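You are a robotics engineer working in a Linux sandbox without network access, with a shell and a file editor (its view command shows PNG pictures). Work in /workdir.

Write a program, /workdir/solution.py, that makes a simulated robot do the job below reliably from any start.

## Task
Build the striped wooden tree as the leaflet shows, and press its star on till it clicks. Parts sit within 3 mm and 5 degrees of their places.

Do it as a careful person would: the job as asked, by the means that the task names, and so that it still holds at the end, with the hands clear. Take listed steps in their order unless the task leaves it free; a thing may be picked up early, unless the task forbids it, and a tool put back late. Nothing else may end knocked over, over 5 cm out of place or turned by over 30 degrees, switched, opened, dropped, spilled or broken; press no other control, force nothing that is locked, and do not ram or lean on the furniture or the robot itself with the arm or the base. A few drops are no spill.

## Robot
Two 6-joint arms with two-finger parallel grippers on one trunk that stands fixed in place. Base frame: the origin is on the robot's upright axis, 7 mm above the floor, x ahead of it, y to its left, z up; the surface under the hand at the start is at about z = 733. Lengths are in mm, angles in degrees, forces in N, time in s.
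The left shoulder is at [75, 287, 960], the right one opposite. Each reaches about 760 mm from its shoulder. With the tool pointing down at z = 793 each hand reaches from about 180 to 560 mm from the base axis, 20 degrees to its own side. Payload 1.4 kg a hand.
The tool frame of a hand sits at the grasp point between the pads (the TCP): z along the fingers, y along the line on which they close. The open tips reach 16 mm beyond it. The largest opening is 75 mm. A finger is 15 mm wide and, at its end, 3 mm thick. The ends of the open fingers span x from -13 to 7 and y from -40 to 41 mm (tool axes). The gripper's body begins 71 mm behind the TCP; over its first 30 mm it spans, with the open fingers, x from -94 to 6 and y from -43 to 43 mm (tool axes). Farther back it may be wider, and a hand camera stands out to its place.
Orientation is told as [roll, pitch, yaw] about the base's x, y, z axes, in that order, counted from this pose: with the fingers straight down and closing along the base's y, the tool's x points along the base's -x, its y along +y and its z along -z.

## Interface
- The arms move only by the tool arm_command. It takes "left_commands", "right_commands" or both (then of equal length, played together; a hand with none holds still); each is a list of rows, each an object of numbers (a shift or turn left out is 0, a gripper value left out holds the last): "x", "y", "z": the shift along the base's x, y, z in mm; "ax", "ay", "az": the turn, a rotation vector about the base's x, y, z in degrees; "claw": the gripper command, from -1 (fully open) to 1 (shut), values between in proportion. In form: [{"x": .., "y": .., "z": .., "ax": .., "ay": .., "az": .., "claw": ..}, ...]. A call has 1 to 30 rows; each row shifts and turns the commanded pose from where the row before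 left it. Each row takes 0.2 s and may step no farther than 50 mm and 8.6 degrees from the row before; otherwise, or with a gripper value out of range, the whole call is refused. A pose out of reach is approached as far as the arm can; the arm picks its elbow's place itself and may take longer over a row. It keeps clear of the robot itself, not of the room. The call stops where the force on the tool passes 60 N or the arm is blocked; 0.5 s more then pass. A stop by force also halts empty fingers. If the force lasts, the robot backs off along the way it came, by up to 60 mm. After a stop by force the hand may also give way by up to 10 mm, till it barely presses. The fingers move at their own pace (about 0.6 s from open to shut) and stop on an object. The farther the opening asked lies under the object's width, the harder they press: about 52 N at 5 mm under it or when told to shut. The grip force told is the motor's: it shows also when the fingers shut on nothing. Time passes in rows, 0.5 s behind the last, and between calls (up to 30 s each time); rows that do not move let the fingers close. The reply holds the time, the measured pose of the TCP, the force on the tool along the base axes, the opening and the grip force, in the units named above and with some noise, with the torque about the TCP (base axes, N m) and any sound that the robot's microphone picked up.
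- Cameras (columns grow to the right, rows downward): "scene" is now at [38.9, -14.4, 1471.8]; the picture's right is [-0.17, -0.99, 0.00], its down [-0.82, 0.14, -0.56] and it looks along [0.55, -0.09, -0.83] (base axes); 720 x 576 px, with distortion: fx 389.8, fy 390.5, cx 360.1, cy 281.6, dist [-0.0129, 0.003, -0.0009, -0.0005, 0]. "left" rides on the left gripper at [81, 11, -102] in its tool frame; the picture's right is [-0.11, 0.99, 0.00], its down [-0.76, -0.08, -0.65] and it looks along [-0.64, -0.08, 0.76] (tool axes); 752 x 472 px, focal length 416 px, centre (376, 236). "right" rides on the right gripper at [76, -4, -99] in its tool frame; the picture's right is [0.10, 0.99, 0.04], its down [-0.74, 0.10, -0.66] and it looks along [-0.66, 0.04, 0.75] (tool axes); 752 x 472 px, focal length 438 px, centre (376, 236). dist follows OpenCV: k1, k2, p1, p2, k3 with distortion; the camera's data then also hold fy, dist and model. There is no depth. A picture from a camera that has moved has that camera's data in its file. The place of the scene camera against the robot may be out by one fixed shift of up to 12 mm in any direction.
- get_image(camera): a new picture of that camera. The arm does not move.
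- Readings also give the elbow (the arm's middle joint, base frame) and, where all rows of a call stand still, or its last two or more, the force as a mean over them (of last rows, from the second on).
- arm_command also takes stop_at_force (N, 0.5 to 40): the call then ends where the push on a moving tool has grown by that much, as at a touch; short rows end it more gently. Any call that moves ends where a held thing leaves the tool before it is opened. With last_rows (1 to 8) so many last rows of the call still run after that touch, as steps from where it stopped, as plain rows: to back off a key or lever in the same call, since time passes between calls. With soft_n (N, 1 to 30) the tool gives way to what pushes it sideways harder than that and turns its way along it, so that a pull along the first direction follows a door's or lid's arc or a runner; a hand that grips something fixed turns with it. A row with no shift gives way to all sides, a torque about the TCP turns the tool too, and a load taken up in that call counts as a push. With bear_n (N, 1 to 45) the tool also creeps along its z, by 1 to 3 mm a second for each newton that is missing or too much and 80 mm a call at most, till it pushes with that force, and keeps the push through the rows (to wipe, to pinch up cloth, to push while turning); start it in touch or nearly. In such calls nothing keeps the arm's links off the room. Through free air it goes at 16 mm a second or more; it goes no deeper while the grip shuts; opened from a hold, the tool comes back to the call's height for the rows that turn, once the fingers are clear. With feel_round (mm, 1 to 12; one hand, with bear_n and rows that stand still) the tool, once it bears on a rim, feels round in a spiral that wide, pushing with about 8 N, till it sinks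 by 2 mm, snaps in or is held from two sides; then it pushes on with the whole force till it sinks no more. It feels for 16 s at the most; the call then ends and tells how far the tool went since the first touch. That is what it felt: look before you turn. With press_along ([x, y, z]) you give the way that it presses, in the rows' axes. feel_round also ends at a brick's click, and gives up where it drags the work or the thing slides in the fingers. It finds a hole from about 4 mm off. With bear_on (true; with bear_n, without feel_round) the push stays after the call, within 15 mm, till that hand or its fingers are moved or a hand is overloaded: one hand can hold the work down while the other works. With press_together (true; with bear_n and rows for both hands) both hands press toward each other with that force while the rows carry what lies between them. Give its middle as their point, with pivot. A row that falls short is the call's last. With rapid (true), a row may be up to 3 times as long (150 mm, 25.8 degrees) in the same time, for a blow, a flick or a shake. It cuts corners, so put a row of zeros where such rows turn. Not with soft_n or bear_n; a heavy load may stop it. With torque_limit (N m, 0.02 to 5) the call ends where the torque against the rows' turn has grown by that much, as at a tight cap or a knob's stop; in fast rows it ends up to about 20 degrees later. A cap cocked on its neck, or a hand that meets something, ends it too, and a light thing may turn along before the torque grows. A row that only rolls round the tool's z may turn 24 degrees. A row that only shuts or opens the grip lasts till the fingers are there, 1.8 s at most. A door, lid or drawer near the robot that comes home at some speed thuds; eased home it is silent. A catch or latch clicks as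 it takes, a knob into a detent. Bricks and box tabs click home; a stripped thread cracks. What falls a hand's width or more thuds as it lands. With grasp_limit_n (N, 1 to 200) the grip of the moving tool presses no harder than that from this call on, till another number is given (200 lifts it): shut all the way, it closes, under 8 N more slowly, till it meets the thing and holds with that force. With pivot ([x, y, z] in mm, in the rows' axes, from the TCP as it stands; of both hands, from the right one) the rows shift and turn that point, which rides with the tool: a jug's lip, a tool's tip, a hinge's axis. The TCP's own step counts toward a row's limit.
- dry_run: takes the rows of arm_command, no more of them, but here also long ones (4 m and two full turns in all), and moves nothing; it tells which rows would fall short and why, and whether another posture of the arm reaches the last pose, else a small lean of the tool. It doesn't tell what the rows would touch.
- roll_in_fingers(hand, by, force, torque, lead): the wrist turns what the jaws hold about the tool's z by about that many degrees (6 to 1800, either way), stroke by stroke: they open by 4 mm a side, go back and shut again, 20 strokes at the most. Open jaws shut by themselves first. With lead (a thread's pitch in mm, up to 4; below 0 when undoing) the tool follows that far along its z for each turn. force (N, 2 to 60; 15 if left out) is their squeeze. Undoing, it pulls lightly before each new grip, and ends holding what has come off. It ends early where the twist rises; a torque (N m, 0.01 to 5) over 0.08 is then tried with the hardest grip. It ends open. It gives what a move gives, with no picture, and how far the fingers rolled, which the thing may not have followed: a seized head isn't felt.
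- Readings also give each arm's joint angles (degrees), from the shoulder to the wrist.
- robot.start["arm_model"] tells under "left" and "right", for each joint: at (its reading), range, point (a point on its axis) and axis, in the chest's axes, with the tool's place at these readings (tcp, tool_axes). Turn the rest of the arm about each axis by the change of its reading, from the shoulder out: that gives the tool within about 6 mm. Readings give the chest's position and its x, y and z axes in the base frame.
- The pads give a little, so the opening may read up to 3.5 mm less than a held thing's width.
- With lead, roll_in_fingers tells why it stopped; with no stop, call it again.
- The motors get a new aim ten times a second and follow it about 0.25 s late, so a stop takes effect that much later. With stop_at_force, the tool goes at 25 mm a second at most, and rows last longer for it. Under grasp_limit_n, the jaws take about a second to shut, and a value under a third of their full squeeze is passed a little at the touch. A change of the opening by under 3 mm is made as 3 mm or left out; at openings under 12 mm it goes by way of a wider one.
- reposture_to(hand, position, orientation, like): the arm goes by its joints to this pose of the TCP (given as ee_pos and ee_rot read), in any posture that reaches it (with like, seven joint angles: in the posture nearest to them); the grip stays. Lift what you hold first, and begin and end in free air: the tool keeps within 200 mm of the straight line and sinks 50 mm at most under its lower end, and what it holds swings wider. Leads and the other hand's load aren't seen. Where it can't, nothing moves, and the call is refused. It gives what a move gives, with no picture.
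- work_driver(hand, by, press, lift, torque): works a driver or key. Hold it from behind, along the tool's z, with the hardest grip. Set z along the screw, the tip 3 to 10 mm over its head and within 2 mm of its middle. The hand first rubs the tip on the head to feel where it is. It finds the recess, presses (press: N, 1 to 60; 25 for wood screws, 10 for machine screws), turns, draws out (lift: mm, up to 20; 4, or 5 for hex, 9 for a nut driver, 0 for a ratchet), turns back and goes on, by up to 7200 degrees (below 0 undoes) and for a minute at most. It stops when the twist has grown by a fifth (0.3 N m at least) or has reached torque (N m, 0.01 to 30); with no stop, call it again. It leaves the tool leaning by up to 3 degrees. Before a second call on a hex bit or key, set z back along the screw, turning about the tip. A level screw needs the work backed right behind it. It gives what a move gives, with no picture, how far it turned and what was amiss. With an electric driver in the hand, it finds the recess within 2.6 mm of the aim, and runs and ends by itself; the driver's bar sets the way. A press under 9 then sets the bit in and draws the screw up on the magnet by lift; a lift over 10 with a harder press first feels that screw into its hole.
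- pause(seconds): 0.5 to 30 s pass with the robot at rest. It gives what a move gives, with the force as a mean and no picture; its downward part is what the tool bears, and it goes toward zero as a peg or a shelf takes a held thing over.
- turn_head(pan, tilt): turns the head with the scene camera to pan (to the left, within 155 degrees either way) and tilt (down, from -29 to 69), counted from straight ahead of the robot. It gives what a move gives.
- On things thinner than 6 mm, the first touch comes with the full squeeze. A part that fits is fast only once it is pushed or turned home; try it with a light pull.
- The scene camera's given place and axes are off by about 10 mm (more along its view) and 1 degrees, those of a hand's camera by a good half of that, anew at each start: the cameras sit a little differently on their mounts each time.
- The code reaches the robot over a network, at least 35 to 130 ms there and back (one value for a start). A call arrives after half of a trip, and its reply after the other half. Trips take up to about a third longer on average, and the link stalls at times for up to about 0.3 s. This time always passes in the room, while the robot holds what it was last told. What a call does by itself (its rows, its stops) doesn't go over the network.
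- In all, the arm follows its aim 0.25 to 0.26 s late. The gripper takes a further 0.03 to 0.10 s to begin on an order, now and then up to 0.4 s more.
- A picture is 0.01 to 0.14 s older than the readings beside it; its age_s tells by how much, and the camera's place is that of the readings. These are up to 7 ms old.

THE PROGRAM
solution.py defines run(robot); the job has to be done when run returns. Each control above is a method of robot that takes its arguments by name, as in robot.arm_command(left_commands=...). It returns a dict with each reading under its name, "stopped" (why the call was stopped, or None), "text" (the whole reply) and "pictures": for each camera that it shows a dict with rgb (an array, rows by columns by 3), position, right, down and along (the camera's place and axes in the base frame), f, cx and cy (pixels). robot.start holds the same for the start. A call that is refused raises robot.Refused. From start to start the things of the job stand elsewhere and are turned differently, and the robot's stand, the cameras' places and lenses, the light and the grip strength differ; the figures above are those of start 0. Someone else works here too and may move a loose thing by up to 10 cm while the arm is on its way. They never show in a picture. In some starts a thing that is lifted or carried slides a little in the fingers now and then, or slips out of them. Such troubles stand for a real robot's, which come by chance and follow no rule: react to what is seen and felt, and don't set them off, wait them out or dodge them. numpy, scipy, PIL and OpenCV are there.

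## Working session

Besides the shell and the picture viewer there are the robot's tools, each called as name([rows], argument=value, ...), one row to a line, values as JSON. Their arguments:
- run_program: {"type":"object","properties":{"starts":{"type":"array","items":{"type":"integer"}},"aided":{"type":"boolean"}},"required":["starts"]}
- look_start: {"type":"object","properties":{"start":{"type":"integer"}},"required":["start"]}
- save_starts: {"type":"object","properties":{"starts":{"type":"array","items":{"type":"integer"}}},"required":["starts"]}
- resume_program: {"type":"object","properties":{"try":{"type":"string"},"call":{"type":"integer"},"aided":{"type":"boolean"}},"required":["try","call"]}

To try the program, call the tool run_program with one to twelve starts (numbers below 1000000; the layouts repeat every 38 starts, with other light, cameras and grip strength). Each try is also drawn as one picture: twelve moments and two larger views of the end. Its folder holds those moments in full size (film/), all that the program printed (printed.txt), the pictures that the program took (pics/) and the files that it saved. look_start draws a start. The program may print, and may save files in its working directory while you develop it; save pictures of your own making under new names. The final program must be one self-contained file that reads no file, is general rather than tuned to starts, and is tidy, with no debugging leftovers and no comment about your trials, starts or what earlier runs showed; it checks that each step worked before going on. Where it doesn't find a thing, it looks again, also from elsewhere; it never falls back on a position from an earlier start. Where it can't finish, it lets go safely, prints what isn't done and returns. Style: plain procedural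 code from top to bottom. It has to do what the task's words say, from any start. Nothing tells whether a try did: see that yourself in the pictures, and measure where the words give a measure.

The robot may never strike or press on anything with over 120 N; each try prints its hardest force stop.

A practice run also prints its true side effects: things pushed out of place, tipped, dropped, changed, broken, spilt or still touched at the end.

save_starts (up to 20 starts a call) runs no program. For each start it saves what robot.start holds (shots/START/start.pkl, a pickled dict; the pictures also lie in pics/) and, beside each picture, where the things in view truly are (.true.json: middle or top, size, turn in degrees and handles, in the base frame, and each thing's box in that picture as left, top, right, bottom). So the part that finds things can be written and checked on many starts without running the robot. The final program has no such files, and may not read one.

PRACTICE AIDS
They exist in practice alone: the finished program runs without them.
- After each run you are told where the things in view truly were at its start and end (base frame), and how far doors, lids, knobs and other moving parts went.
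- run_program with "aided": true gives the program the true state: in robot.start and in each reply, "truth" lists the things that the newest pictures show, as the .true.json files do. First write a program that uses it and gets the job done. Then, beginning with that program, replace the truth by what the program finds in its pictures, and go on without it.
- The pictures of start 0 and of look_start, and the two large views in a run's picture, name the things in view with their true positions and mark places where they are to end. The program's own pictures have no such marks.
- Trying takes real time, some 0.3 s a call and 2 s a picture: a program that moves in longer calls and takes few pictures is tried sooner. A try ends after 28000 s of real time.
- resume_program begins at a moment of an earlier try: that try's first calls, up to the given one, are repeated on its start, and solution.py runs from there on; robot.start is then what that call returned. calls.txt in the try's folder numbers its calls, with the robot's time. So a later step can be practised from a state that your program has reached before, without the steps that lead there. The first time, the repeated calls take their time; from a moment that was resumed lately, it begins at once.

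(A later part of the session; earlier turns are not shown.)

```bash
cd /workdir && ls runs | tail -15; ls runs/$(ls runs | tail -1) | head; cat dev/peek.py; sed -n 1,60p src/b_shapes.py
```

```text
045_start384
045_start385
045_start386
045_start387
045_start388
045_start389
045_start390
045_start391
045_start392
045_start393
045_start394
045_start395
046_start390
047_start390
048_start390
calls.txt
film
film.png
pics
printed.txt
solution.py
def run(robot):
    s = robot.start
    for h in ("left", "right"):
        print(h, s[h + "_ee_pos"], s[h + "_ee_rot"], s[h + "_joint angles"], s[h + "_grip_width"])
    print([l for l in s["text"].splitlines() if not l.startswith(("left_", "right_", "chest", "head"))])
    r = robot.get_image(camera="scene")
    print([t for t in r["truth"] if "foot" in str(t)][:1] if isinstance(r["truth"], list) else str(r["truth"])[:300])


# ---------------------------------------------------------------- the kit, at scale 1

SLATS = ["green", "red", "teal", "orange", "cream", "purple", "blue", "pink"]
ORDER = ["trunk"] + SLATS + ["star"]
PARTS = ["foot"] + ORDER
WIDTH, SLAT_HEIGHT, TRUNK_HEIGHT, PLATE_HEIGHT, POST_TOP = 23.45, 17.3, 25.2, 21.5, 201.8
STAR_MIDDLE, STAR_THICKNESS, STAR_WAIST, STAR_GAP = 37.7, 12.9, 31.0, 2.5
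WOOD_WEIGHT = 8e-6  # N for each cubic mm
BOARD_HALF = np.array([151.0, 390.0])

# Hue, how far it may differ from kit to kit, and saturation, all against the board's grey.
COLOURS = {"foot": (24, 24, 0.45), "trunk": (19, 24, 0.42), "green": (127, 32, 0.38), "red": (2, 28, 1.05),
           "teal": (183, 20, 0.62), "orange": (28, 23, 1.1), "cream": (32, 32, 0.17), "purple": (276, 24, 0.49),
           "blue": (222, 20, 0.66), "pink": (334, 22, 0.64), "star": (49, 15, 1.05)}


def ring(long, wide, z):
    return np.array([[1, -1, 0], [1, 1, 0], [-1, 1, 0], [-1, -1, 0]]) * [long / 2, wide / 2, 0] + [0, 0, z]


def loft(rings):
    """Edges (two ends, two face normals) of a body through rings that run anticlockwise about its axis."""
    axis = unit(rings[-1].mean(0) - rings[0].mean(0))
    count = len(rings[0])
    sides = [unit(np.cross(np.roll(a, -1, 0) - a, b - a)) for a, b in zip(rings, rings[1:])]
    layers = [np.tile(-axis, (count, 1))] + sides + [np.tile(axis, (count, 1))]
    edges = []
    for k, points in enumerate(rings):
        for i in range(count):
            edges.append([points[i], points[(i + 1) % count], layers[k][i], layers[k + 1][i]])
            if k < len(sides):
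                edges.append([points[i], rings[k + 1][i], sides[k][i - 1], sides[k][i]])
    return edges


def shape_of(edges, rounding, bodies):
    corners = np.vstack(bodies)
    return SimpleNamespace(
        edges=np.array(edges), rounding=np.broadcast_to(rounding, len(edges)), bodies=bodies,
        planes=[np.unique(ConvexHull(body).equations.round(5), axis=0) for body in bodies],
        corners=corners, size=np.ptp(corners, axis=0),
        weight=WOOD_WEIGHT * sum(ConvexHull(body).volume for body in bodies))


def block_shape(bottom, top, height):
    rings = [ring(bottom, WIDTH, 0), ring(top, WIDTH, height)]
    edges = loft(rings)
    for z, normal in ((0, (0, 0, -1)), (height, (0, 0, 1))):
        hole = ring(14.3, 7.4, z)
        edges += [[a, b, normal, normal] for a, b in zip(hole, np.roll(hole, -1, 0))]
    return shape_of(edges, 0.5, [np.vstack(rings)])


def foot_shape():
    plate = [ring(127.3, 88, 0), ring(127.3, 88, PLATE_HEIGHT)]
    post = [ring(13.5, 6.6, PLATE_HEIGHT), ring(13.5, 6.6, POST_TOP - 2.5), ring(9.5, 2.2, POST_TOP)]
    return shape_of(loft(plate) + loft(post), [2.2] * 12 + [0.4] * 20, [np.vstack(plate), np.vstack(post)])
```

```bash
cd /workdir && sed -n 355,392p runs/045_start390/calls.txt | cut -c1-220; cat runs/045_start390/printed.txt; ls runs/045_start390/pics | head -20; ls runs/045_start390/pics | wc -l; ls shots | wc -l; ls shots/$(ls shots | head -1) shots/$(ls shots | head -1)/pics
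```

```text
355 602.5 s get_image
356 602.7 s get_image
357 604.1 s arm_command
358 604.2 s get_image
359 604.4 s get_image
360 607.0 s arm_command
361 609.3 s arm_command
362 610.7 s arm_command
363 613.1 s arm_command
364 613.2 s get_image
365 618.7 s arm_command
366 620.1 s arm_command
367 625.8 s arm_command
368 625.9 s get_image
369 633.8 s arm_command
370 634.6 s arm_command
371 634.6 s get_image
372 636.1 s arm_command
373 637.9 s arm_command
374 638.0 s get_image
375 640.4 s arm_command
376 640.5 s get_image
377 641.7 s arm_command
378 642.9 s arm_command
379 644.1 s arm_command
380 645.2 s arm_command
381 646.6 s arm_command
382 648.8 s arm_command
383 648.9 s get_image
384 651.8 s arm_command
385 651.8 s get_image
386 654.6 s arm_command
387 656.0 s arm_command
388 658.2 s arm_command
389 662.6 s arm_command
390 663.9 s arm_command
391 664.0 s get_image
392 668.8 s arm_command
Trying again: the trunk part lies elsewhere than was thought
Trying again: the cream part does not sit in the fingers as it should
The tree is built and its star has clicked on.
000_left.json
000_left.png
000_right.json
000_right.png
000_scene.json
000_scene.png
004_scene.json
004_scene.png
008_left.json
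008_left.png
011_left.json
011_left.png
015_left.json
015_left.png
018_left.json
018_left.png
023_right.json
023_right.png
027_right.json
027_right.png
356
78
shots/0:
pics
start.pkl

shots/0/pics:
000_left.json
000_left.png
000_left.true.json
000_right.json
000_right.png
000_right.true.json
000_scene.json
000_scene.png
000_scene.true.json
```

```bash
cd /workdir && cat shots/$(ls shots | head -1)/pics/*scene*.true.json | head -80; ls shots | tr '\n' ' '
```

```text
{"time_s": 0.0, "things": [{"name": "tree foot", "centre": [561.0, -71.0, 840.0], "size": [127.0, 88.0, 202.0], "yaw": -173.0, "tilt": 0, "foot_top_z": [739.0, 941.0], "box": [329, 198, 383, 290]}, {"name": "tree trunk", "centre": [406.0, -123.0, 752.0], "size": [33.0, 23.0, 25.0], "yaw": 164.0, "tilt": 0, "foot_top_z": [739.0, 764.0], "box": [386, 306, 399, 327]}, {"name": "green tree slat", "centre": [632.0, 88.0, 748.0], "size": [168.0, 23.0, 18.0], "yaw": -5.0, "tilt": 0, "foot_top_z": [739.0, 756.0], "box": [277, 220, 290, 279]}, {"name": "red tree slat", "centre": [500.0, -454.0, 748.0], "size": [150.0, 23.0, 18.0], "yaw": 68.0, "tilt": 0, "foot_top_z": [739.0, 756.0], "box": [520, 249, 560, 268]}, {"name": "teal tree slat", "centre": [578.0, -206.0, 748.0], "size": [133.0, 23.0, 18.0], "yaw": 175.0, "tilt": 0, "foot_top_z": [739.0, 756.0], "box": [403, 231, 417, 272]}, {"name": "orange tree slat", "centre": [463.0, 109.0, 748.0], "size": [115.0, 23.0, 18.0], "yaw": 49.0, "tilt": 0, "foot_top_z": [739.0, 756.0], "box": [264, 297, 304, 330]}, {"name": "cream tree slat", "centre": [372.0, 221.0, 748.0], "size": [97.0, 23.0, 18.0], "yaw": -84.0, "tilt": 0, "foot_top_z": [739.0, 756.0], "box": [213, 349, 250, 369]}, {"name": "purple tree slat", "centre": [315.0, -337.0, 748.0], "size": [80.0, 23.0, 18.0],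 "yaw": 131.0, "tilt": 0, "foot_top_z": [739.0, 756.0], "box": [493, 323, 523, 359]}, {"name": "blue tree slat", "centre": [357.0, 31.0, 748.0], "size": [62.0, 23.0, 18.0], "yaw": -105.0, "tilt": 0, "foot_top_z": [739.0, 756.0], "box": [305, 344, 338, 360]}, {"name": "pink tree slat", "centre": [313.0, -158.0, 748.0], "size": [45.0, 23.0, 18.0], "yaw": -125.0, "tilt": 0, "foot_top_z": [739.0, 756.0], "box": [407, 347, 433, 368]}, {"name": "tree star", "centre": [345.0, -209.0, 772.0], "size": [54.0, 16.0, 66.0], "yaw": 78.0, "tilt": 0, "foot_top_z": [739.0, 805.0], "box": [430, 321, 459, 343]}, {"name": "tree parts board", "centre": [446.0, -131.0, 740.0], "size": [780.0, 302.0, 15.0], "yaw": -102.0, "tilt": 0, "foot_top_z": [733.0, 748.0], "box": [195, 245, 599, 377]}]}0 1 10 11 12 13 134 14 15 16 17 18 19 2 20 21 22 23 24 25 26 27 28 29 3 30 31 32 33 34 35 36 37 38 39 4 40 41 42 43 44 45 46 47 48 49 5 50 51 52 53 54 55 56 57 58 59 6 60 61 62 63 64 65 66 67 68 69 7 70 71 72 73 74 75 8 9 96 
```

```bash
cd /workdir && cp dev/peek.py solution.py && ls runs/045_start390/pics | grep png | awk -F_ '$1>=330 && $1<=400' | tr '\n' ' '; cat runs/046_start390/printed.txt | cut -c1-400
```

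```text
339_left.png 340_right.png 352_left.png 353_right.png 366_left.png 367_right.png 370_scene.png 373_left.png 374_right.png 385_left.png 386_right.png 392_left.png 393_right.png 395_left.png 396_right.png left [219.8, 440.0, 1023.6] [-0.1, -10.8, 42.2] [-41.4, -12.4, 0.0, 104.7, 76.9, 90.1, 0.8] 75.0
right [392.5, -113.6, 758.7] [-0.9, -8.1, 31.1] [29.7, 41.0, 0.0, 101.2, 29.7, 90.7, -1.4] 22.5
['t: 654.6', "right joints allow a turn about the tool's z of: [120.0, -120.0]"]
[{'name': 'tree foot', 'centre': [247.0, 2.0, 841.0], 'size': [127.0, 88.0, 201.0], 'yaw': -31.0, 'tilt': 0, 'foot_top_z': [740.0, 941.0]}]
```

resume_program(try="045_start390", call=364, aided=true)

```text
start 390: the program ran to its end; ended at 613 s after 1 calls; force stops 0; side effects: none; picture: runs/049_start390/film.png
truly, at the start (base frame, mm): tree foot middle [246.0, -31.0, 841.0], turned -7.0 degrees; tree trunk middle [312.0, 43.0, 753.0], turned 167.0 degrees; green tree slat middle [407.0, 200.0, 749.0], turned 95.0 degrees; red tree slat middle [211.0, -372.0, 749.0], turned -88.0 degrees; teal tree slat middle [465.0, -305.0, 749.0], turned 141.0 degrees; orange tree slat middle [229.0, 90.0, 749.0], turned 72.0 degrees; cream tree slat middle [458.0, 116.0, 749.0], turned -121.0 degrees; purple tree slat middle [486.0, -237.0, 749.0], turned 46.0 degrees; blue tree slat middle [250.0, 219.0, 749.0], turned -108.0 degrees; pink tree slat middle [285.0, -255.0, 749.0], turned -106.0 degrees; tree star middle [279.0, -147.0, 773.0], turned 86.0 degrees; tree parts board middle [352.0, -65.0, 741.0], turned -93.0 degrees; tree leaflet middle [661.0, 2.0, 867.0], turned -96.0 degrees
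truly, at the end (base frame, mm): tree foot middle [246.0, -31.0, 841.0], turned -7.0 degrees; tree trunk middle [246.0, -31.0, 776.0], turned 173.0 degrees; green tree slat middle [246.0, -32.0, 797.0], turned -7.0 degrees; red tree slat middle [246.0, -31.0, 815.0], turned -7.0 degrees; teal tree slat middle [246.0, -31.0, 832.0], turned 173.0 degrees; orange tree slat middle [246.0, -31.0, 850.0], turned -7.0 degrees; cream tree slat middle [246.0, -31.0, 867.0], turned -7.0 degrees; purple tree slat middle [487.0, -237.0, 749.0], turned 46.0 degrees; blue tree slat middle [250.0, 218.0, 749.0], turned -108.0 degrees; pink tree slat middle [286.0, -255.0, 749.0], turned -106.0 degrees; tree star middle [279.0, -147.0, 773.0], turned 86.0 degrees; tree parts board middle [352.0, -65.0, 741.0], turned -93.0 degrees
left [200.3, -31.0, 924.7] [-2.4, -30.1, -6.0] [73.2, 10.6, 0.0, 106.3, 48.0, 116.4, 63.0] 43.5
right [291.9, -229.4, 949.3] [2.7, -39.1, 94.8] [0.1, -2.9, 0.0, 116.8, 73.3, 51.3, -98.1] 75.0
['taken']
[{'name': 'tree foot', 'centre': [246.0, -31.0, 841.0], 'size': [127.0, 88.0, 201.0], 'yaw': -7.0, 'tilt': 0, 'foot_top_z': [740.0, 941.0]}]
```

resume_program(try="045_start390", call=365, aided=true)

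```text
start 390: the program ran to its end; ended at 619 s after 1 calls; force stops 0; side effects: none; picture: runs/050_start390/film.png
truly, at the start (base frame, mm): tree foot middle [246.0, -31.0, 841.0], turned -7.0 degrees; tree trunk middle [312.0, 43.0, 753.0], turned 167.0 degrees; green tree slat middle [407.0, 200.0, 749.0], turned 95.0 degrees; red tree slat middle [211.0, -372.0, 749.0], turned -88.0 degrees; teal tree slat middle [465.0, -305.0, 749.0], turned 141.0 degrees; orange tree slat middle [229.0, 90.0, 749.0], turned 72.0 degrees; cream tree slat middle [458.0, 116.0, 749.0], turned -121.0 degrees; purple tree slat middle [486.0, -237.0, 749.0], turned 46.0 degrees; blue tree slat middle [250.0, 219.0, 749.0], turned -108.0 degrees; pink tree slat middle [285.0, -255.0, 749.0], turned -106.0 degrees; tree star middle [279.0, -147.0, 773.0], turned 86.0 degrees; tree parts board middle [352.0, -65.0, 741.0], turned -93.0 degrees; tree leaflet middle [661.0, 2.0, 867.0], turned -96.0 degrees
truly, at the end (base frame, mm): tree foot middle [247.0, 2.0, 841.0], turned -31.0 degrees; tree trunk middle [247.0, 2.0, 776.0], turned 149.0 degrees; green tree slat middle [247.0, 2.0, 797.0], turned -31.0 degrees; red tree slat middle [247.0, 2.0, 815.0], turned -31.0 degrees; teal tree slat middle [247.0, 2.0, 832.0], turned 149.0 degrees; orange tree slat middle [247.0, 2.0, 850.0], turned -31.0 degrees; cream tree slat middle [247.0, 2.0, 867.0], turned -31.0 degrees; purple tree slat middle [486.0, -237.0, 749.0], turned 46.0 degrees; blue tree slat middle [250.0, 219.0, 749.0], turned -108.0 degrees; pink tree slat middle [285.0, -254.0, 749.0], turned -106.0 degrees; tree star middle [279.0, -146.0, 773.0], turned 86.0 degrees; tree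 parts board middle [352.0, -64.0, 741.0], turned -93.0 degrees; painted t-shirt middle [568.0, 494.0, 766.0], its own corners (two of the hem, then the upper outer ends) [[647.0, 494.0, 736.0], [575.0, 490.0, 735.0], [525.0, 595.0, 735.0], [618.0, 414.0, 735.0]], the middle of its top edge [486.0, 521.0, 739.0], 20% lying open
left [218.9, 440.8, 1023.8] [-0.2, -10.8, 42.4] [-41.8, -12.4, 0.0, 104.7, 77.0, 89.9, 0.6] 43.5
right [291.6, -229.4, 949.4] [2.7, -39.1, 94.8] [0.1, -2.9, 0.0, 116.8, 73.3, 51.3, -98.1] 75.0
['t: 618.7', "left joints allow a turn about the tool's z of: [130.0, -130.0]"]
[{'name': 'tree foot', 'centre': [247.0, 2.0, 841.0], 'size': [127.0, 88.0, 201.0], 'yaw': -31.0, 'tilt': 0, 'foot_top_z': [740.0, 941.0]}]
```

resume_program(try="045_start390", call=367, aided=true)

```text
start 390: the program ran to its end; ended at 626 s after 1 calls; force stops 0; side effects: none; picture: runs/051_start390/film.png
truly, at the start (base frame, mm): tree foot middle [246.0, -31.0, 841.0], turned -7.0 degrees; tree trunk middle [312.0, 43.0, 753.0], turned 167.0 degrees; green tree slat middle [407.0, 200.0, 749.0], turned 95.0 degrees; red tree slat middle [211.0, -372.0, 749.0], turned -88.0 degrees; teal tree slat middle [465.0, -305.0, 749.0], turned 141.0 degrees; orange tree slat middle [229.0, 90.0, 749.0], turned 72.0 degrees; cream tree slat middle [458.0, 116.0, 749.0], turned -121.0 degrees; purple tree slat middle [486.0, -237.0, 749.0], turned 46.0 degrees; blue tree slat middle [250.0, 219.0, 749.0], turned -108.0 degrees; pink tree slat middle [285.0, -255.0, 749.0], turned -106.0 degrees; tree star middle [279.0, -147.0, 773.0], turned 86.0 degrees; tree parts board middle [352.0, -65.0, 741.0], turned -93.0 degrees; tree leaflet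 middle [661.0, 2.0, 867.0], turned -96.0 degrees
truly, at the end (base frame, mm): tree foot middle [247.0, 2.0, 841.0], turned -31.0 degrees; tree trunk middle [247.0, 2.0, 776.0], turned 149.0 degrees; green tree slat middle [247.0, 2.0, 797.0], turned -31.0 degrees; red tree slat middle [247.0, 2.0, 815.0], turned -31.0 degrees; teal tree slat middle [247.0, 2.0, 832.0], turned 149.0 degrees; orange tree slat middle [247.0, 2.0, 850.0], turned -31.0 degrees; cream tree slat middle [247.0, 2.0, 867.0], turned -31.0 degrees; purple tree slat middle [486.0, -237.0, 749.0], turned 46.0 degrees; blue tree slat middle [250.0, 219.0, 749.0], turned -108.0 degrees; pink tree slat middle [285.0, -254.0, 749.0], turned -106.0 degrees; tree star middle [279.0, -146.0, 773.0], turned 86.0 degrees; painted t-shirt middle [568.0, 494.0, 766.0], its own corners (two of the hem, then the upper outer ends) [[647.0, 494.0, 736.0], [575.0, 490.0, 735.0], [525.0, 595.0, 735.0], [618.0, 414.0, 735.0]], the middle of its top edge [486.0, 521.0, 739.0], 20% lying open
left [219.8, 440.0, 1023.6] [-0.1, -10.8, 42.2] [-41.4, -12.4, 0.0, 104.7, 76.9, 90.1, 0.8] 75.0
right [214.9, -440.3, 1022.7] [-0.3, -10.4, -42.3] [-42.0, -12.8, 0.0, 105.2, 77.1, 90.3, 0.3] 75.0
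['t: 625.8', "right joints allow a turn about the tool's z of: [120.0, -130.0]"]
[{'name': 'tree foot', 'centre': [247.0, 2.0, 841.0], 'size': [127.0, 88.0, 201.0], 'yaw': -31.0, 'tilt': 0, 'foot_top_z': [740.0, 941.0]}]
```

resume_program(try="045_start390", call=369, aided=true)

```text
start 390: the program ran to its end; ended at 634 s after 1 calls; force stops 0; side effects: none; picture: runs/052_start390/film.png
truly, at the start (base frame, mm): tree foot middle [246.0, -31.0, 841.0], turned -7.0 degrees; tree trunk middle [312.0, 43.0, 753.0], turned 167.0 degrees; green tree slat middle [407.0, 200.0, 749.0], turned 95.0 degrees; red tree slat middle [211.0, -372.0, 749.0], turned -88.0 degrees; teal tree slat middle [465.0, -305.0, 749.0], turned 141.0 degrees; orange tree slat middle [229.0, 90.0, 749.0], turned 72.0 degrees; cream tree slat middle [458.0, 116.0, 749.0], turned -121.0 degrees; purple tree slat middle [486.0, -237.0, 749.0], turned 46.0 degrees; blue tree slat middle [250.0, 219.0, 749.0], turned -108.0 degrees; pink tree slat middle [285.0, -255.0, 749.0], turned -106.0 degrees; tree star middle [279.0, -147.0, 773.0], turned 86.0 degrees; tree parts board middle [352.0, -65.0, 741.0], turned -93.0 degrees; tree leaflet middle [661.0, 2.0, 867.0], turned -96.0 degrees
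truly, at the end (base frame, mm): tree foot middle [247.0, 2.0, 841.0], turned -31.0 degrees; tree trunk middle [247.0, 2.0, 776.0], turned 149.0 degrees; green tree slat middle [247.0, 2.0, 797.0], turned -31.0 degrees; red tree slat middle [247.0, 2.0, 815.0], turned -31.0 degrees; teal tree slat middle [247.0, 2.0, 832.0], turned 149.0 degrees; orange tree slat middle [247.0, 2.0, 850.0], turned -31.0 degrees; cream tree slat middle [247.0, 2.0, 867.0], turned -31.0 degrees; purple tree slat middle [486.0, -237.0, 749.0], turned 46.0 degrees; blue tree slat middle [250.0, 219.0, 749.0], turned -108.0 degrees; pink tree slat middle [285.0, -254.0, 749.0], turned -106.0 degrees; tree star middle [279.0, -146.0, 773.0], turned 86.0 degrees; tree parts board middle [352.0, -64.0, 741.0], turned -93.0 degrees; tree leaflet middle [661.0, 2.0, 867.0], turned -96.0 degrees; painted t-shirt middle [568.0, 494.0, 766.0], its own corners (two of the hem, then the upper outer ends) [[647.0, 494.0, 736.0], [575.0, 490.0, 735.0], [525.0, 595.0, 735.0], [618.0, 414.0, 735.0]], the middle of its top edge [486.0, 521.0, 739.0], 20% lying open
left [219.8, 440.0, 1023.6] [-0.1, -10.8, 42.2] [-41.4, -12.4, 0.0, 104.7, 76.9, 90.1, 0.8] 75.0
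right [458.9, -275.4, 854.1] [0.7, 2.3, 47.8] [7.9, 42.2, 0.0, 76.1, 63.9, 90.9, -39.8] 75.0
['t: 633.8', "right joints allow a turn about the tool's z of: [160.0, -70.0]"]
[{'name': 'tree foot', 'centre': [247.0, 2.0, 841.0], 'size': [127.0, 88.0, 201.0], 'yaw': -31.0, 'tilt': 0, 'foot_top_z': [740.0, 941.0]}]
```

```bash
cd /workdir && cp /tmp/final_045.py solution.py && cat src/f_plan.py src/g_move.py
```

```text
# ---------------------------------------------------------------- keeping clear

HOVER, POISE, DIP = 30.0, 7.0, 10.0
BODY_MARGIN = 18
STAR_PUSHES = (18, 25, 32, 39, 46, 52, 57)
MOST_OFFERS, MOST_SETBACKS, MOST_STEPS = 3, 16, 36
REST = {"left": np.array([42.0, -12, 105, 77, 90, 0]), "right": np.array([-42.0, -12, 105, 77, 90, 0])}


class Setback(Exception):
    """A step did not work; the hands are freed, the table is looked over, and the step begins again."""


def box_round(frame, corners):
    return frame @ pose((corners.min(0) + corners.max(0)) / 2), np.ptp(corners, axis=0) / 2


def part_boxes(world, name):
    shape = SHAPES[name]
    return [box_round(where(world, name), body * world.scale)
            for body in (shape.bodies if name == "foot" else [shape.corners])]


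def room_boxes(world, table_top):
    """The table, the robot's platform, the leaflet, and whatever lies beyond the board's ends."""
    deep, wide = BOARD_HALF * world.scale
    board, leaflet = world.board @ shift(z=world.level), deep + 45
    for name in {"foot", next_part(world)} & set(riders(world, None)):  # where a part lies, the leaflet doesn't stand
        leaflet = max(leaflet, carried(inverse(board) @ where(world, name), SHAPES[name].corners)[:, X].max() + 25)
    return [box_round(board, grid((-900, 900), (-1200, 1200), (-300, table_top))), box_round(np.eye(4), PLATFORM),
            box_round(board @ shift(leaflet) @ spin(Y, 20), grid((0, 300), (-350, 350), (0, 290))),
            box_round(board, grid((-80, 400), (wide + 70, wide + 400), (0, 100))),
            box_round(board, grid((-80, 400), (-wide - 70, -wide - 400), (0, 100)))]


def box_gaps(points, box):
    beyond = abs(carried(inverse(box[0]), points)) - box[1]
    return length(np.maximum(beyond, 0)) + np.minimum(beyond.max(-1), 0)


def part_points(world, name):
    """Points along the edges of a part and of what rides on it, in its own frame."""
    points = [np.linspace(a, b, int(length(b - a) / 14) + 2) * world.scale for a, b in SHAPES[name].edges[:, :2]]
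    points += [carried(world.nodes[rider].pose, part_points(world, rider)) for rider in riders(world, name)]
    return np.unique(np.vstack(points).round(1), axis=0)


def least_gaps(frames, on_tool, boxes, overhang, first=0):
    """For each posture, the least gap between boxes and an arm's balls, counted from the given one on."""
    rough, radii = link_balls(frames, ROUGH_HAND)
    result = np.full(len(rough), 60.0)
    for box in boxes:
        near = (box_gaps(rough, box) - radii)[:, first:].min(1) < result + overhang
        if near.any():
            middles, sizes = link_balls([frame[near] for frame in frames], on_tool)
            result[near] = np.minimum(result[near], (box_gaps(middles, box) - sizes)[:, first:].min(1))
    return result


def clearance(world, hand, postures, opening, ignored=(), laden=False, both_arms=True):
    """For each posture, how near the arm (if laden, with what it holds) comes to anything."""
    held = riders(world, hand)
    bare = hand_balls(opening)
    load = [np.pad(carried(world.nodes[name].pose, part_points(world, name)), ((0, 0), (0, 1)))
            for name in held if laden]
    ignored = [*ignored, *held, *(rider for name in held for rider in riders(world, name))]
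    boxes = room_boxes(world, -8 if "table" in ignored else 0)
    boxes += [box for name in known_parts(world) if name not in ignored for box in part_boxes(world, name)]
    gaps = [least_gaps(true_links(world, hand, postures), np.vstack([bare, CAMERA_BALLS + [0, 0, 0, 8], *load]),
                       boxes, 200 if load else 25)]
    # The robot keeps clear of itself by its readings, and with a margin.
    frames = links(hand, postures)
    body = [box_round(np.eye(4), corners) for corners in (PLATFORM, MAST, SHOULDER[hand] + ARM_BASE)]
    gaps.append(least_gaps(frames, bare, body, 25, 4) - world.body_margin)
    if both_arms:
        middles, radii = link_balls(frames, ROUGH_HAND)
        others = link_balls(links(OTHER[hand], world.arms[OTHER[hand]].joints), ROUGH_HAND)[0]
        gaps.append((length(middles[:, :, None] - others) - radii[:, None] - radii).min((1, 2)) - 10)
    return np.min(gaps, 0)


def strides(postures, others):
    """Roughly how far the hand travels between postures."""
    return length((postures - others) * [7, 7, 6, 4, 3, 2])


def stations_for(world, hand, ends):
    """The two ends of a way, and postures by which the arm may get clear of them."""
    stations = [ends]
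    for end, tool in zip(ends, true_links(world, hand, ends)[-1]):
        ways = grid((0, 50, -50, -130), (0, 50, 110, 185, 215, 260))[1:]
        for back in (unit(tool[:2, 3] - SHOULDER[hand][:2]), -unit(tool[:2, X])):
            stations.append(readings_for(world, hand, shift(*np.outer(back, ways[:, 0]), ways[:, 1]) @ tool))
        for high in ((-12, 90, 75, 90), (-30, 100, 65, 90)):
            stations.append([[end[0], *high, roll] for roll in (0, end[5])])
        stations.append(end + np.pad(grid((-8, 8), (-10, -25)), ((0, 0), (0, 4))))
    return np.vstack(stations)


def clear_way(world, hand, stations, gaps, margin):
    """The shortest way by stations from the first to the second that keeps a margin between its ends; or None."""
    usable = np.r_[True, True, (gaps[2:] > margin / 2) & (joint_room(stations[2:]) > 3)]
    stations, checked = stations[usable], set()
    costs = strides(stations[:, None], stations) + 60
    if riders(world, hand):  # carry low and over the board
        places = carried(inverse(world.board), true_links(world, hand, stations)[-1][:, :3, 3])
        costs += 3 * length(np.maximum(abs(places) - [*BOARD_HALF - 40, places[:2, Z].max()], 0))
    while True:
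        total, before = dijkstra(costs, indices=1, return_predecessors=True)
        if np.isinf(total[0]):
            return None
        path = [0]
        while path[-1] != 1:
            path.append(before[path[-1]])
        for i, j in [leg for leg in zip(path, path[1:]) if leg not in checked]:
            postures = np.linspace(stations[i], stations[j], int(costs[i, j] / min(18, 2 * margin)))
            wanted = (np.minimum(gaps[:2], 0.6 * gaps[:2]) - 1 + 0.08 * strides(postures[:, None], stations[:2])).min(1)
            found = clearance(world, hand, postures, world.arms[hand].opening, laden=True)
            if (found < np.minimum(wanted, margin)).any():
                costs[i, j] = costs[j, i] = np.inf
                break
            checked.add((i, j))
        else:
            return stations[path[1:]]


def route(world, hand, goal):
    """Postures that lead from where the arm is to the goal, as well clear of everything as may be."""
    stations = stations_for(world, hand, np.array([world.arms[hand].joints, goal]))
    gaps = clearance(world, hand, stations, world.arms[hand].opening, laden=True)
    if gaps[1] < -5 or joint_room(goal) < 0:
        raise Setback(f"the {hand} arm has no room where it is to go")
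    for margin in (25, 12, 4):
        way = clear_way(world, hand, stations, gaps, margin)
        if way is not None:
            return way
    raise Setback(f"the {hand} arm has no clear way")


def viewpoint(world, hand, target, heading, tilt, distance, through=25.0, freedom=180):
    """A posture from which the hand's camera sees the target past its fingers, about as wished."""
    lens = world.nodes[hand + " camera"].pose[:3, 3]
    turn, lean, zoom = grid(range(-180, 180, 12), (-25, -15, -7, 0, 7, 15, 25), (0.85, 1, 1.2, 1.4, 1.7)).T
    seen = lens + np.outer(distance * zoom, unit(np.array([0, 0, through]) - lens))
    tools = pose(target) @ spin(Z, heading + turn) @ spin(Y, -tilt - lean) @ DOWN @ shift(*-seen.T)
    postures = readings_for(world, hand, tools)
    costs = abs(turn) / 30 + abs(lean) / 10 + abs(zoom - 1) * 5 + cramp(world, hand, postures, WIDEST, 15, 40)
    sight = np.linspace(target, carried(tools, lens[None])[:, 0], 15, axis=1)
    past_platform = box_gaps(sight, box_round(np.eye(4), PLATFORM)).min(1)
    costs += np.maximum(abs(turn) - freedom, 0) / 3 + 6 * ramp(past_platform, 70, 0)
    if not np.isfinite(costs.min()):
        raise Setback(f"the {hand} hand finds no place to look from")
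    return postures[costs.argmin()]


def cramp(world, hand, postures, opening, least, ample, **options):
    """A cost for postures near their joints' limits or near things; infinite where they won't do."""
    room = joint_room(postures)
    costs = np.full(len(postures), np.inf)
    if (room > 4).any():
        gaps = clearance(world, hand, postures[room > 4], opening, **options)
        costs[room > 4] = np.where(gaps > least, 3 * ramp(gaps, ample, least) ** 2, np.inf)
    costs += world.dice.uniform(0, min(world.setbacks, 3), len(costs))  # after a setback, try it another way
    return costs + ramp(room, 12, 4) + 3 * ramp(postures[:, 2], 65, 32) ** 2


# ---------------------------------------------------------------- moving soft arms

# How far each joint trails its command while it slides, and how far a short push must lead to move it at all:
# the first row for falling angles, the second for rising ones. Both are learnt further on the way.
DRAG = np.array([[-0.4, -1.2, -1.0, -1.0, -1.0, -0.9], [0.4, 0.7, 0.6, 1.0, 1.0, 0.9]])
STICK = np.array([[-0.4, -1.6, -1.3, -1.0, -0.8, -0.6], [0.4, 1.3, 1.0, 1.0, 0.8, 0.6]])
PUSH_YIELD = np.array([0.55, 0.8, 0.8, 0.75, 0.75, 0.75])
JOINTS = np.arange(6)


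def take_in(world, reply):
    world.reply = reply
    world.clicked |= world.offered == "star" and any(sound in str(reply.get("heard")) for sound in ("snap", "click"))
    for hand, arm in world.arms.items():
        note_joints(world, hand, joints_for(hand, read_pose(reply, hand)))
        arm.opening = reply[hand + "_grip_width"]


def lead_for(hand, postures, point, force):
    """How far the joints' commands must lead so that a point on the tool pushes with a force (N, base axes)."""
    frames = links(hand, postures)
    place = (frames[-1] @ shift(*np.transpose(point)))[..., :3, 3]
    torques = [sense * (np.cross(frame[..., :3, axis], place - frame[..., :3, 3]) * force).sum(-1)
               for frame, (_, axis, sense, _) in zip(frames, CHAIN)]
    return np.degrees(np.stack(torques, -1) / 1000 / STIFFNESS)


def regain_aim(world, hand):
    """After a row fell short, the commanded pose is known only roughly; this sets it to the measured one."""
    arm, reply = world.arms[hand], world.reply
    with contextlib.suppress(world.robot.Refused):
        take_in(world, world.robot.reposture_to(hand=hand, like=reply[hand + "_joint angles"],
                                                position=reply[hand + "_ee_pos"], orientation=reply[hand + "_ee_rot"]))
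        arm.aim, arm.adrift = read_pose(reply, hand), False


def off_platform(world, hand, tools):
    """Commanded poses, shifted ahead where their lead would bring them too near the robot's platform."""
    balls = hand_balls(world.arms[hand].opening)
    gaps = box_gaps(carried(tools, balls[:, :3]), box_round(np.eye(4), PLATFORM)) - balls[:, 3]
    return shift(np.maximum(world.body_margin - 1 - gaps.min(1), 0)) @ tools


def send(world, hand, aims, opening=None):
    """Commands one posture to a row, bearing the weight of what is held. A call that ends early is a setback."""
    arm, aims, rows = world.arms[hand], np.array(aims), []
    if arm.adrift:
        regain_aim(world, hand)
    for name in [part for held in riders(world, hand) for part in [held] + riders(world, held)]:
        aims = aims + lead_for(hand, aims, seen_from(world, hand, name)[0][:3, 3], [0, 0, SHAPES[name].weight])
    for tool in off_platform(world, hand, links(hand, aims)[-1]):
        way, arm.aim = way_between(arm.aim, tool), tool
        count = int(max(length(way[:3]) / 48, length(way[3:]) / 8.3)) + 1
        rows += [dict(zip(("x", "y", "z", "ax", "ay", "az"), (way / count).tolist())) for _ in range(count)]
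    if opening is not None:
        rows[0]["claw"] = float(np.clip(1 - 2 * opening / WIDEST, -1, 1))
    for first in range(0, len(rows), 30):
        take_in(world, world.robot.arm_command(**{hand + "_commands": rows[first:first + 30]}))
        if world.reply["stopped"]:
            for each in HANDS:
                world.arms[each].aim = read_pose(world.reply, each)
            raise Setback(world.reply["stopped"].split(";")[0])
        if "out of reach" in world.reply["text"]:
            arm.aim, arm.adrift = read_pose(world.reply, hand), True
            world.body_margin += 3
            raise Setback(f"the {hand} arm fell short")


def slack(arm):
    """The command at which no joint is pulled either way."""
    return arm.joints + DRAG.mean(0)


def set_fingers(world, hand, opening):
    send(world, hand, [slack(world.arms[hand])] * 4, opening)


def glide(world, hand, postures, stride):
    """Moves through postures with a soft start and stop, leading each joint by its friction."""
    arm = world.arms[hand]
    postures = np.vstack([arm.joints, postures])
    gone = np.r_[0, np.cumsum(strides(postures[1:], postures[:-1]))]
    shares = (1 - np.cos(np.linspace(0, np.pi, int(gone[-1] / stride + gone[-1] ** 0.5 / 6) + 3))) / 2
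    path = np.array([np.interp(shares * gone[-1], gone, angles) for angles in postures.T]).T
    steps = np.arange(len(path) - 1)
    ahead = path[np.minimum(steps + 2, len(steps))] - path[np.maximum(steps - 1, 0)]
    rising = (ahead > 0).astype(int)
    moving = ramp(abs(ahead), 0.02, 0.15)
    aims = path[1:] + moving * arm.drag[rising, JOINTS] + (1 - moving) * DRAG.mean(0)
    send(world, hand, np.vstack([aims, aims[-1]]))
    arm.drag[rising[-1], JOINTS] += 0.2 * np.clip(path[-1] - arm.joints, -0.6, 0.6) * (abs(path[-1] - path[0]) > 3)


def go(world, hand, goal, opening=None):
    """Brings an arm to a posture by a clear way."""
    if opening is not None and abs(world.arms[hand].opening - opening) > 3:
        set_fingers(world, hand, opening)
    if strides(world.arms[hand].joints, goal) > 15:
        for station in route(world, hand, goal):
            glide(world, hand, station, 35 if riders(world, hand) else 50)


def straight_line(world, hand, start, end):
    step = step_between(start, end)
    return readings_for(world, hand, np.array([nudged(start, step * share) for share in np.linspace(0.1, 1, 10)]))


def slide(world, hand, tool, stride=12, start=None):
    """Moves the tool along a straight line, from where it is unless told otherwise."""
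    postures = straight_line(world, hand, where(world, hand) if start is None else start, tool)
    if joint_room(postures).min() < -1:
        raise Setback(f"the {hand} arm can't reach that far")
    glide(world, hand, postures, stride)


def back_off(world, hand):
    """Lifts the open fingers away from a part, as straight as the joints allow."""
    postures = straight_line(world, hand, where(world, hand), backed_off(where(world, hand), 45))
    glide(world, hand, np.clip(postures, LOWEST + 2, HIGHEST - 2), 12)


def push_joints(world, hand, wanted):
    """Turns joints by small angles with one short push."""
    arm = world.arms[hand]
    before, rising, moving = arm.joints, (wanted > 0).astype(int), abs(wanted) > 0.04
    aim = np.where(moving, before + (STICK * arm.stickiness)[rising, JOINTS] + wanted / PUSH_YIELD, slack(arm))
    send(world, hand, [aim, aim, slack(arm) + wanted + 0.3 * moving * (DRAG - DRAG.mean(0))[rising, JOINTS]])
    if "leant on" in world.reply["text"]:
        raise Setback(f"the {hand} arm touches something")
    short = np.zeros((2, 6))
    short[rising, JOINTS] = moving * np.clip(before + wanted - arm.joints, -0.4, 0.4)
    arm.stickiness = np.clip(arm.stickiness + 0.6 * short / STICK, 0.3, 2.5)


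def settle(world, hand, name, goal, tolerance):
    """Nudges the hand, or the part it holds, to a pose; the two big joints stick, so they are spared if possible."""
    arm, tolerance = world.arms[hand], np.asarray(tolerance)
    stickiness = arm.stickiness
    for _ in range(10):
        frame = where(world, name)
        miss = way_between(frame, goal) / tolerance
        if abs(miss).max() < 1:
            return
        effect = twists(pose(-frame[:3, 3])) @ joint_twists(true_links(world, hand, arm.joints))
        effect /= tolerance[:, None]
        for used in ([1, 0, 0, 1, 1, 1], [1, 1, 0, 1, 1, 1], [1, 0, 1, 1, 1, 1], [1] * 6):
            wanted = np.linalg.lstsq(np.vstack([effect * used, 0.15 * np.eye(6)]), np.pad(miss, (0, 6)), rcond=None)[0]
            if abs(miss - effect @ wanted).max() < 0.85:
                break
        push_joints(world, hand, np.clip(wanted, -3, 3))
        tolerance = tolerance * [1.02, 1.02, 1.05, 1.07, 1.07, 1.07]  # the longer it takes, the less is asked
    arm.stickiness = np.minimum(arm.stickiness, stickiness + 0.25)  # something other than friction may be in the way
```

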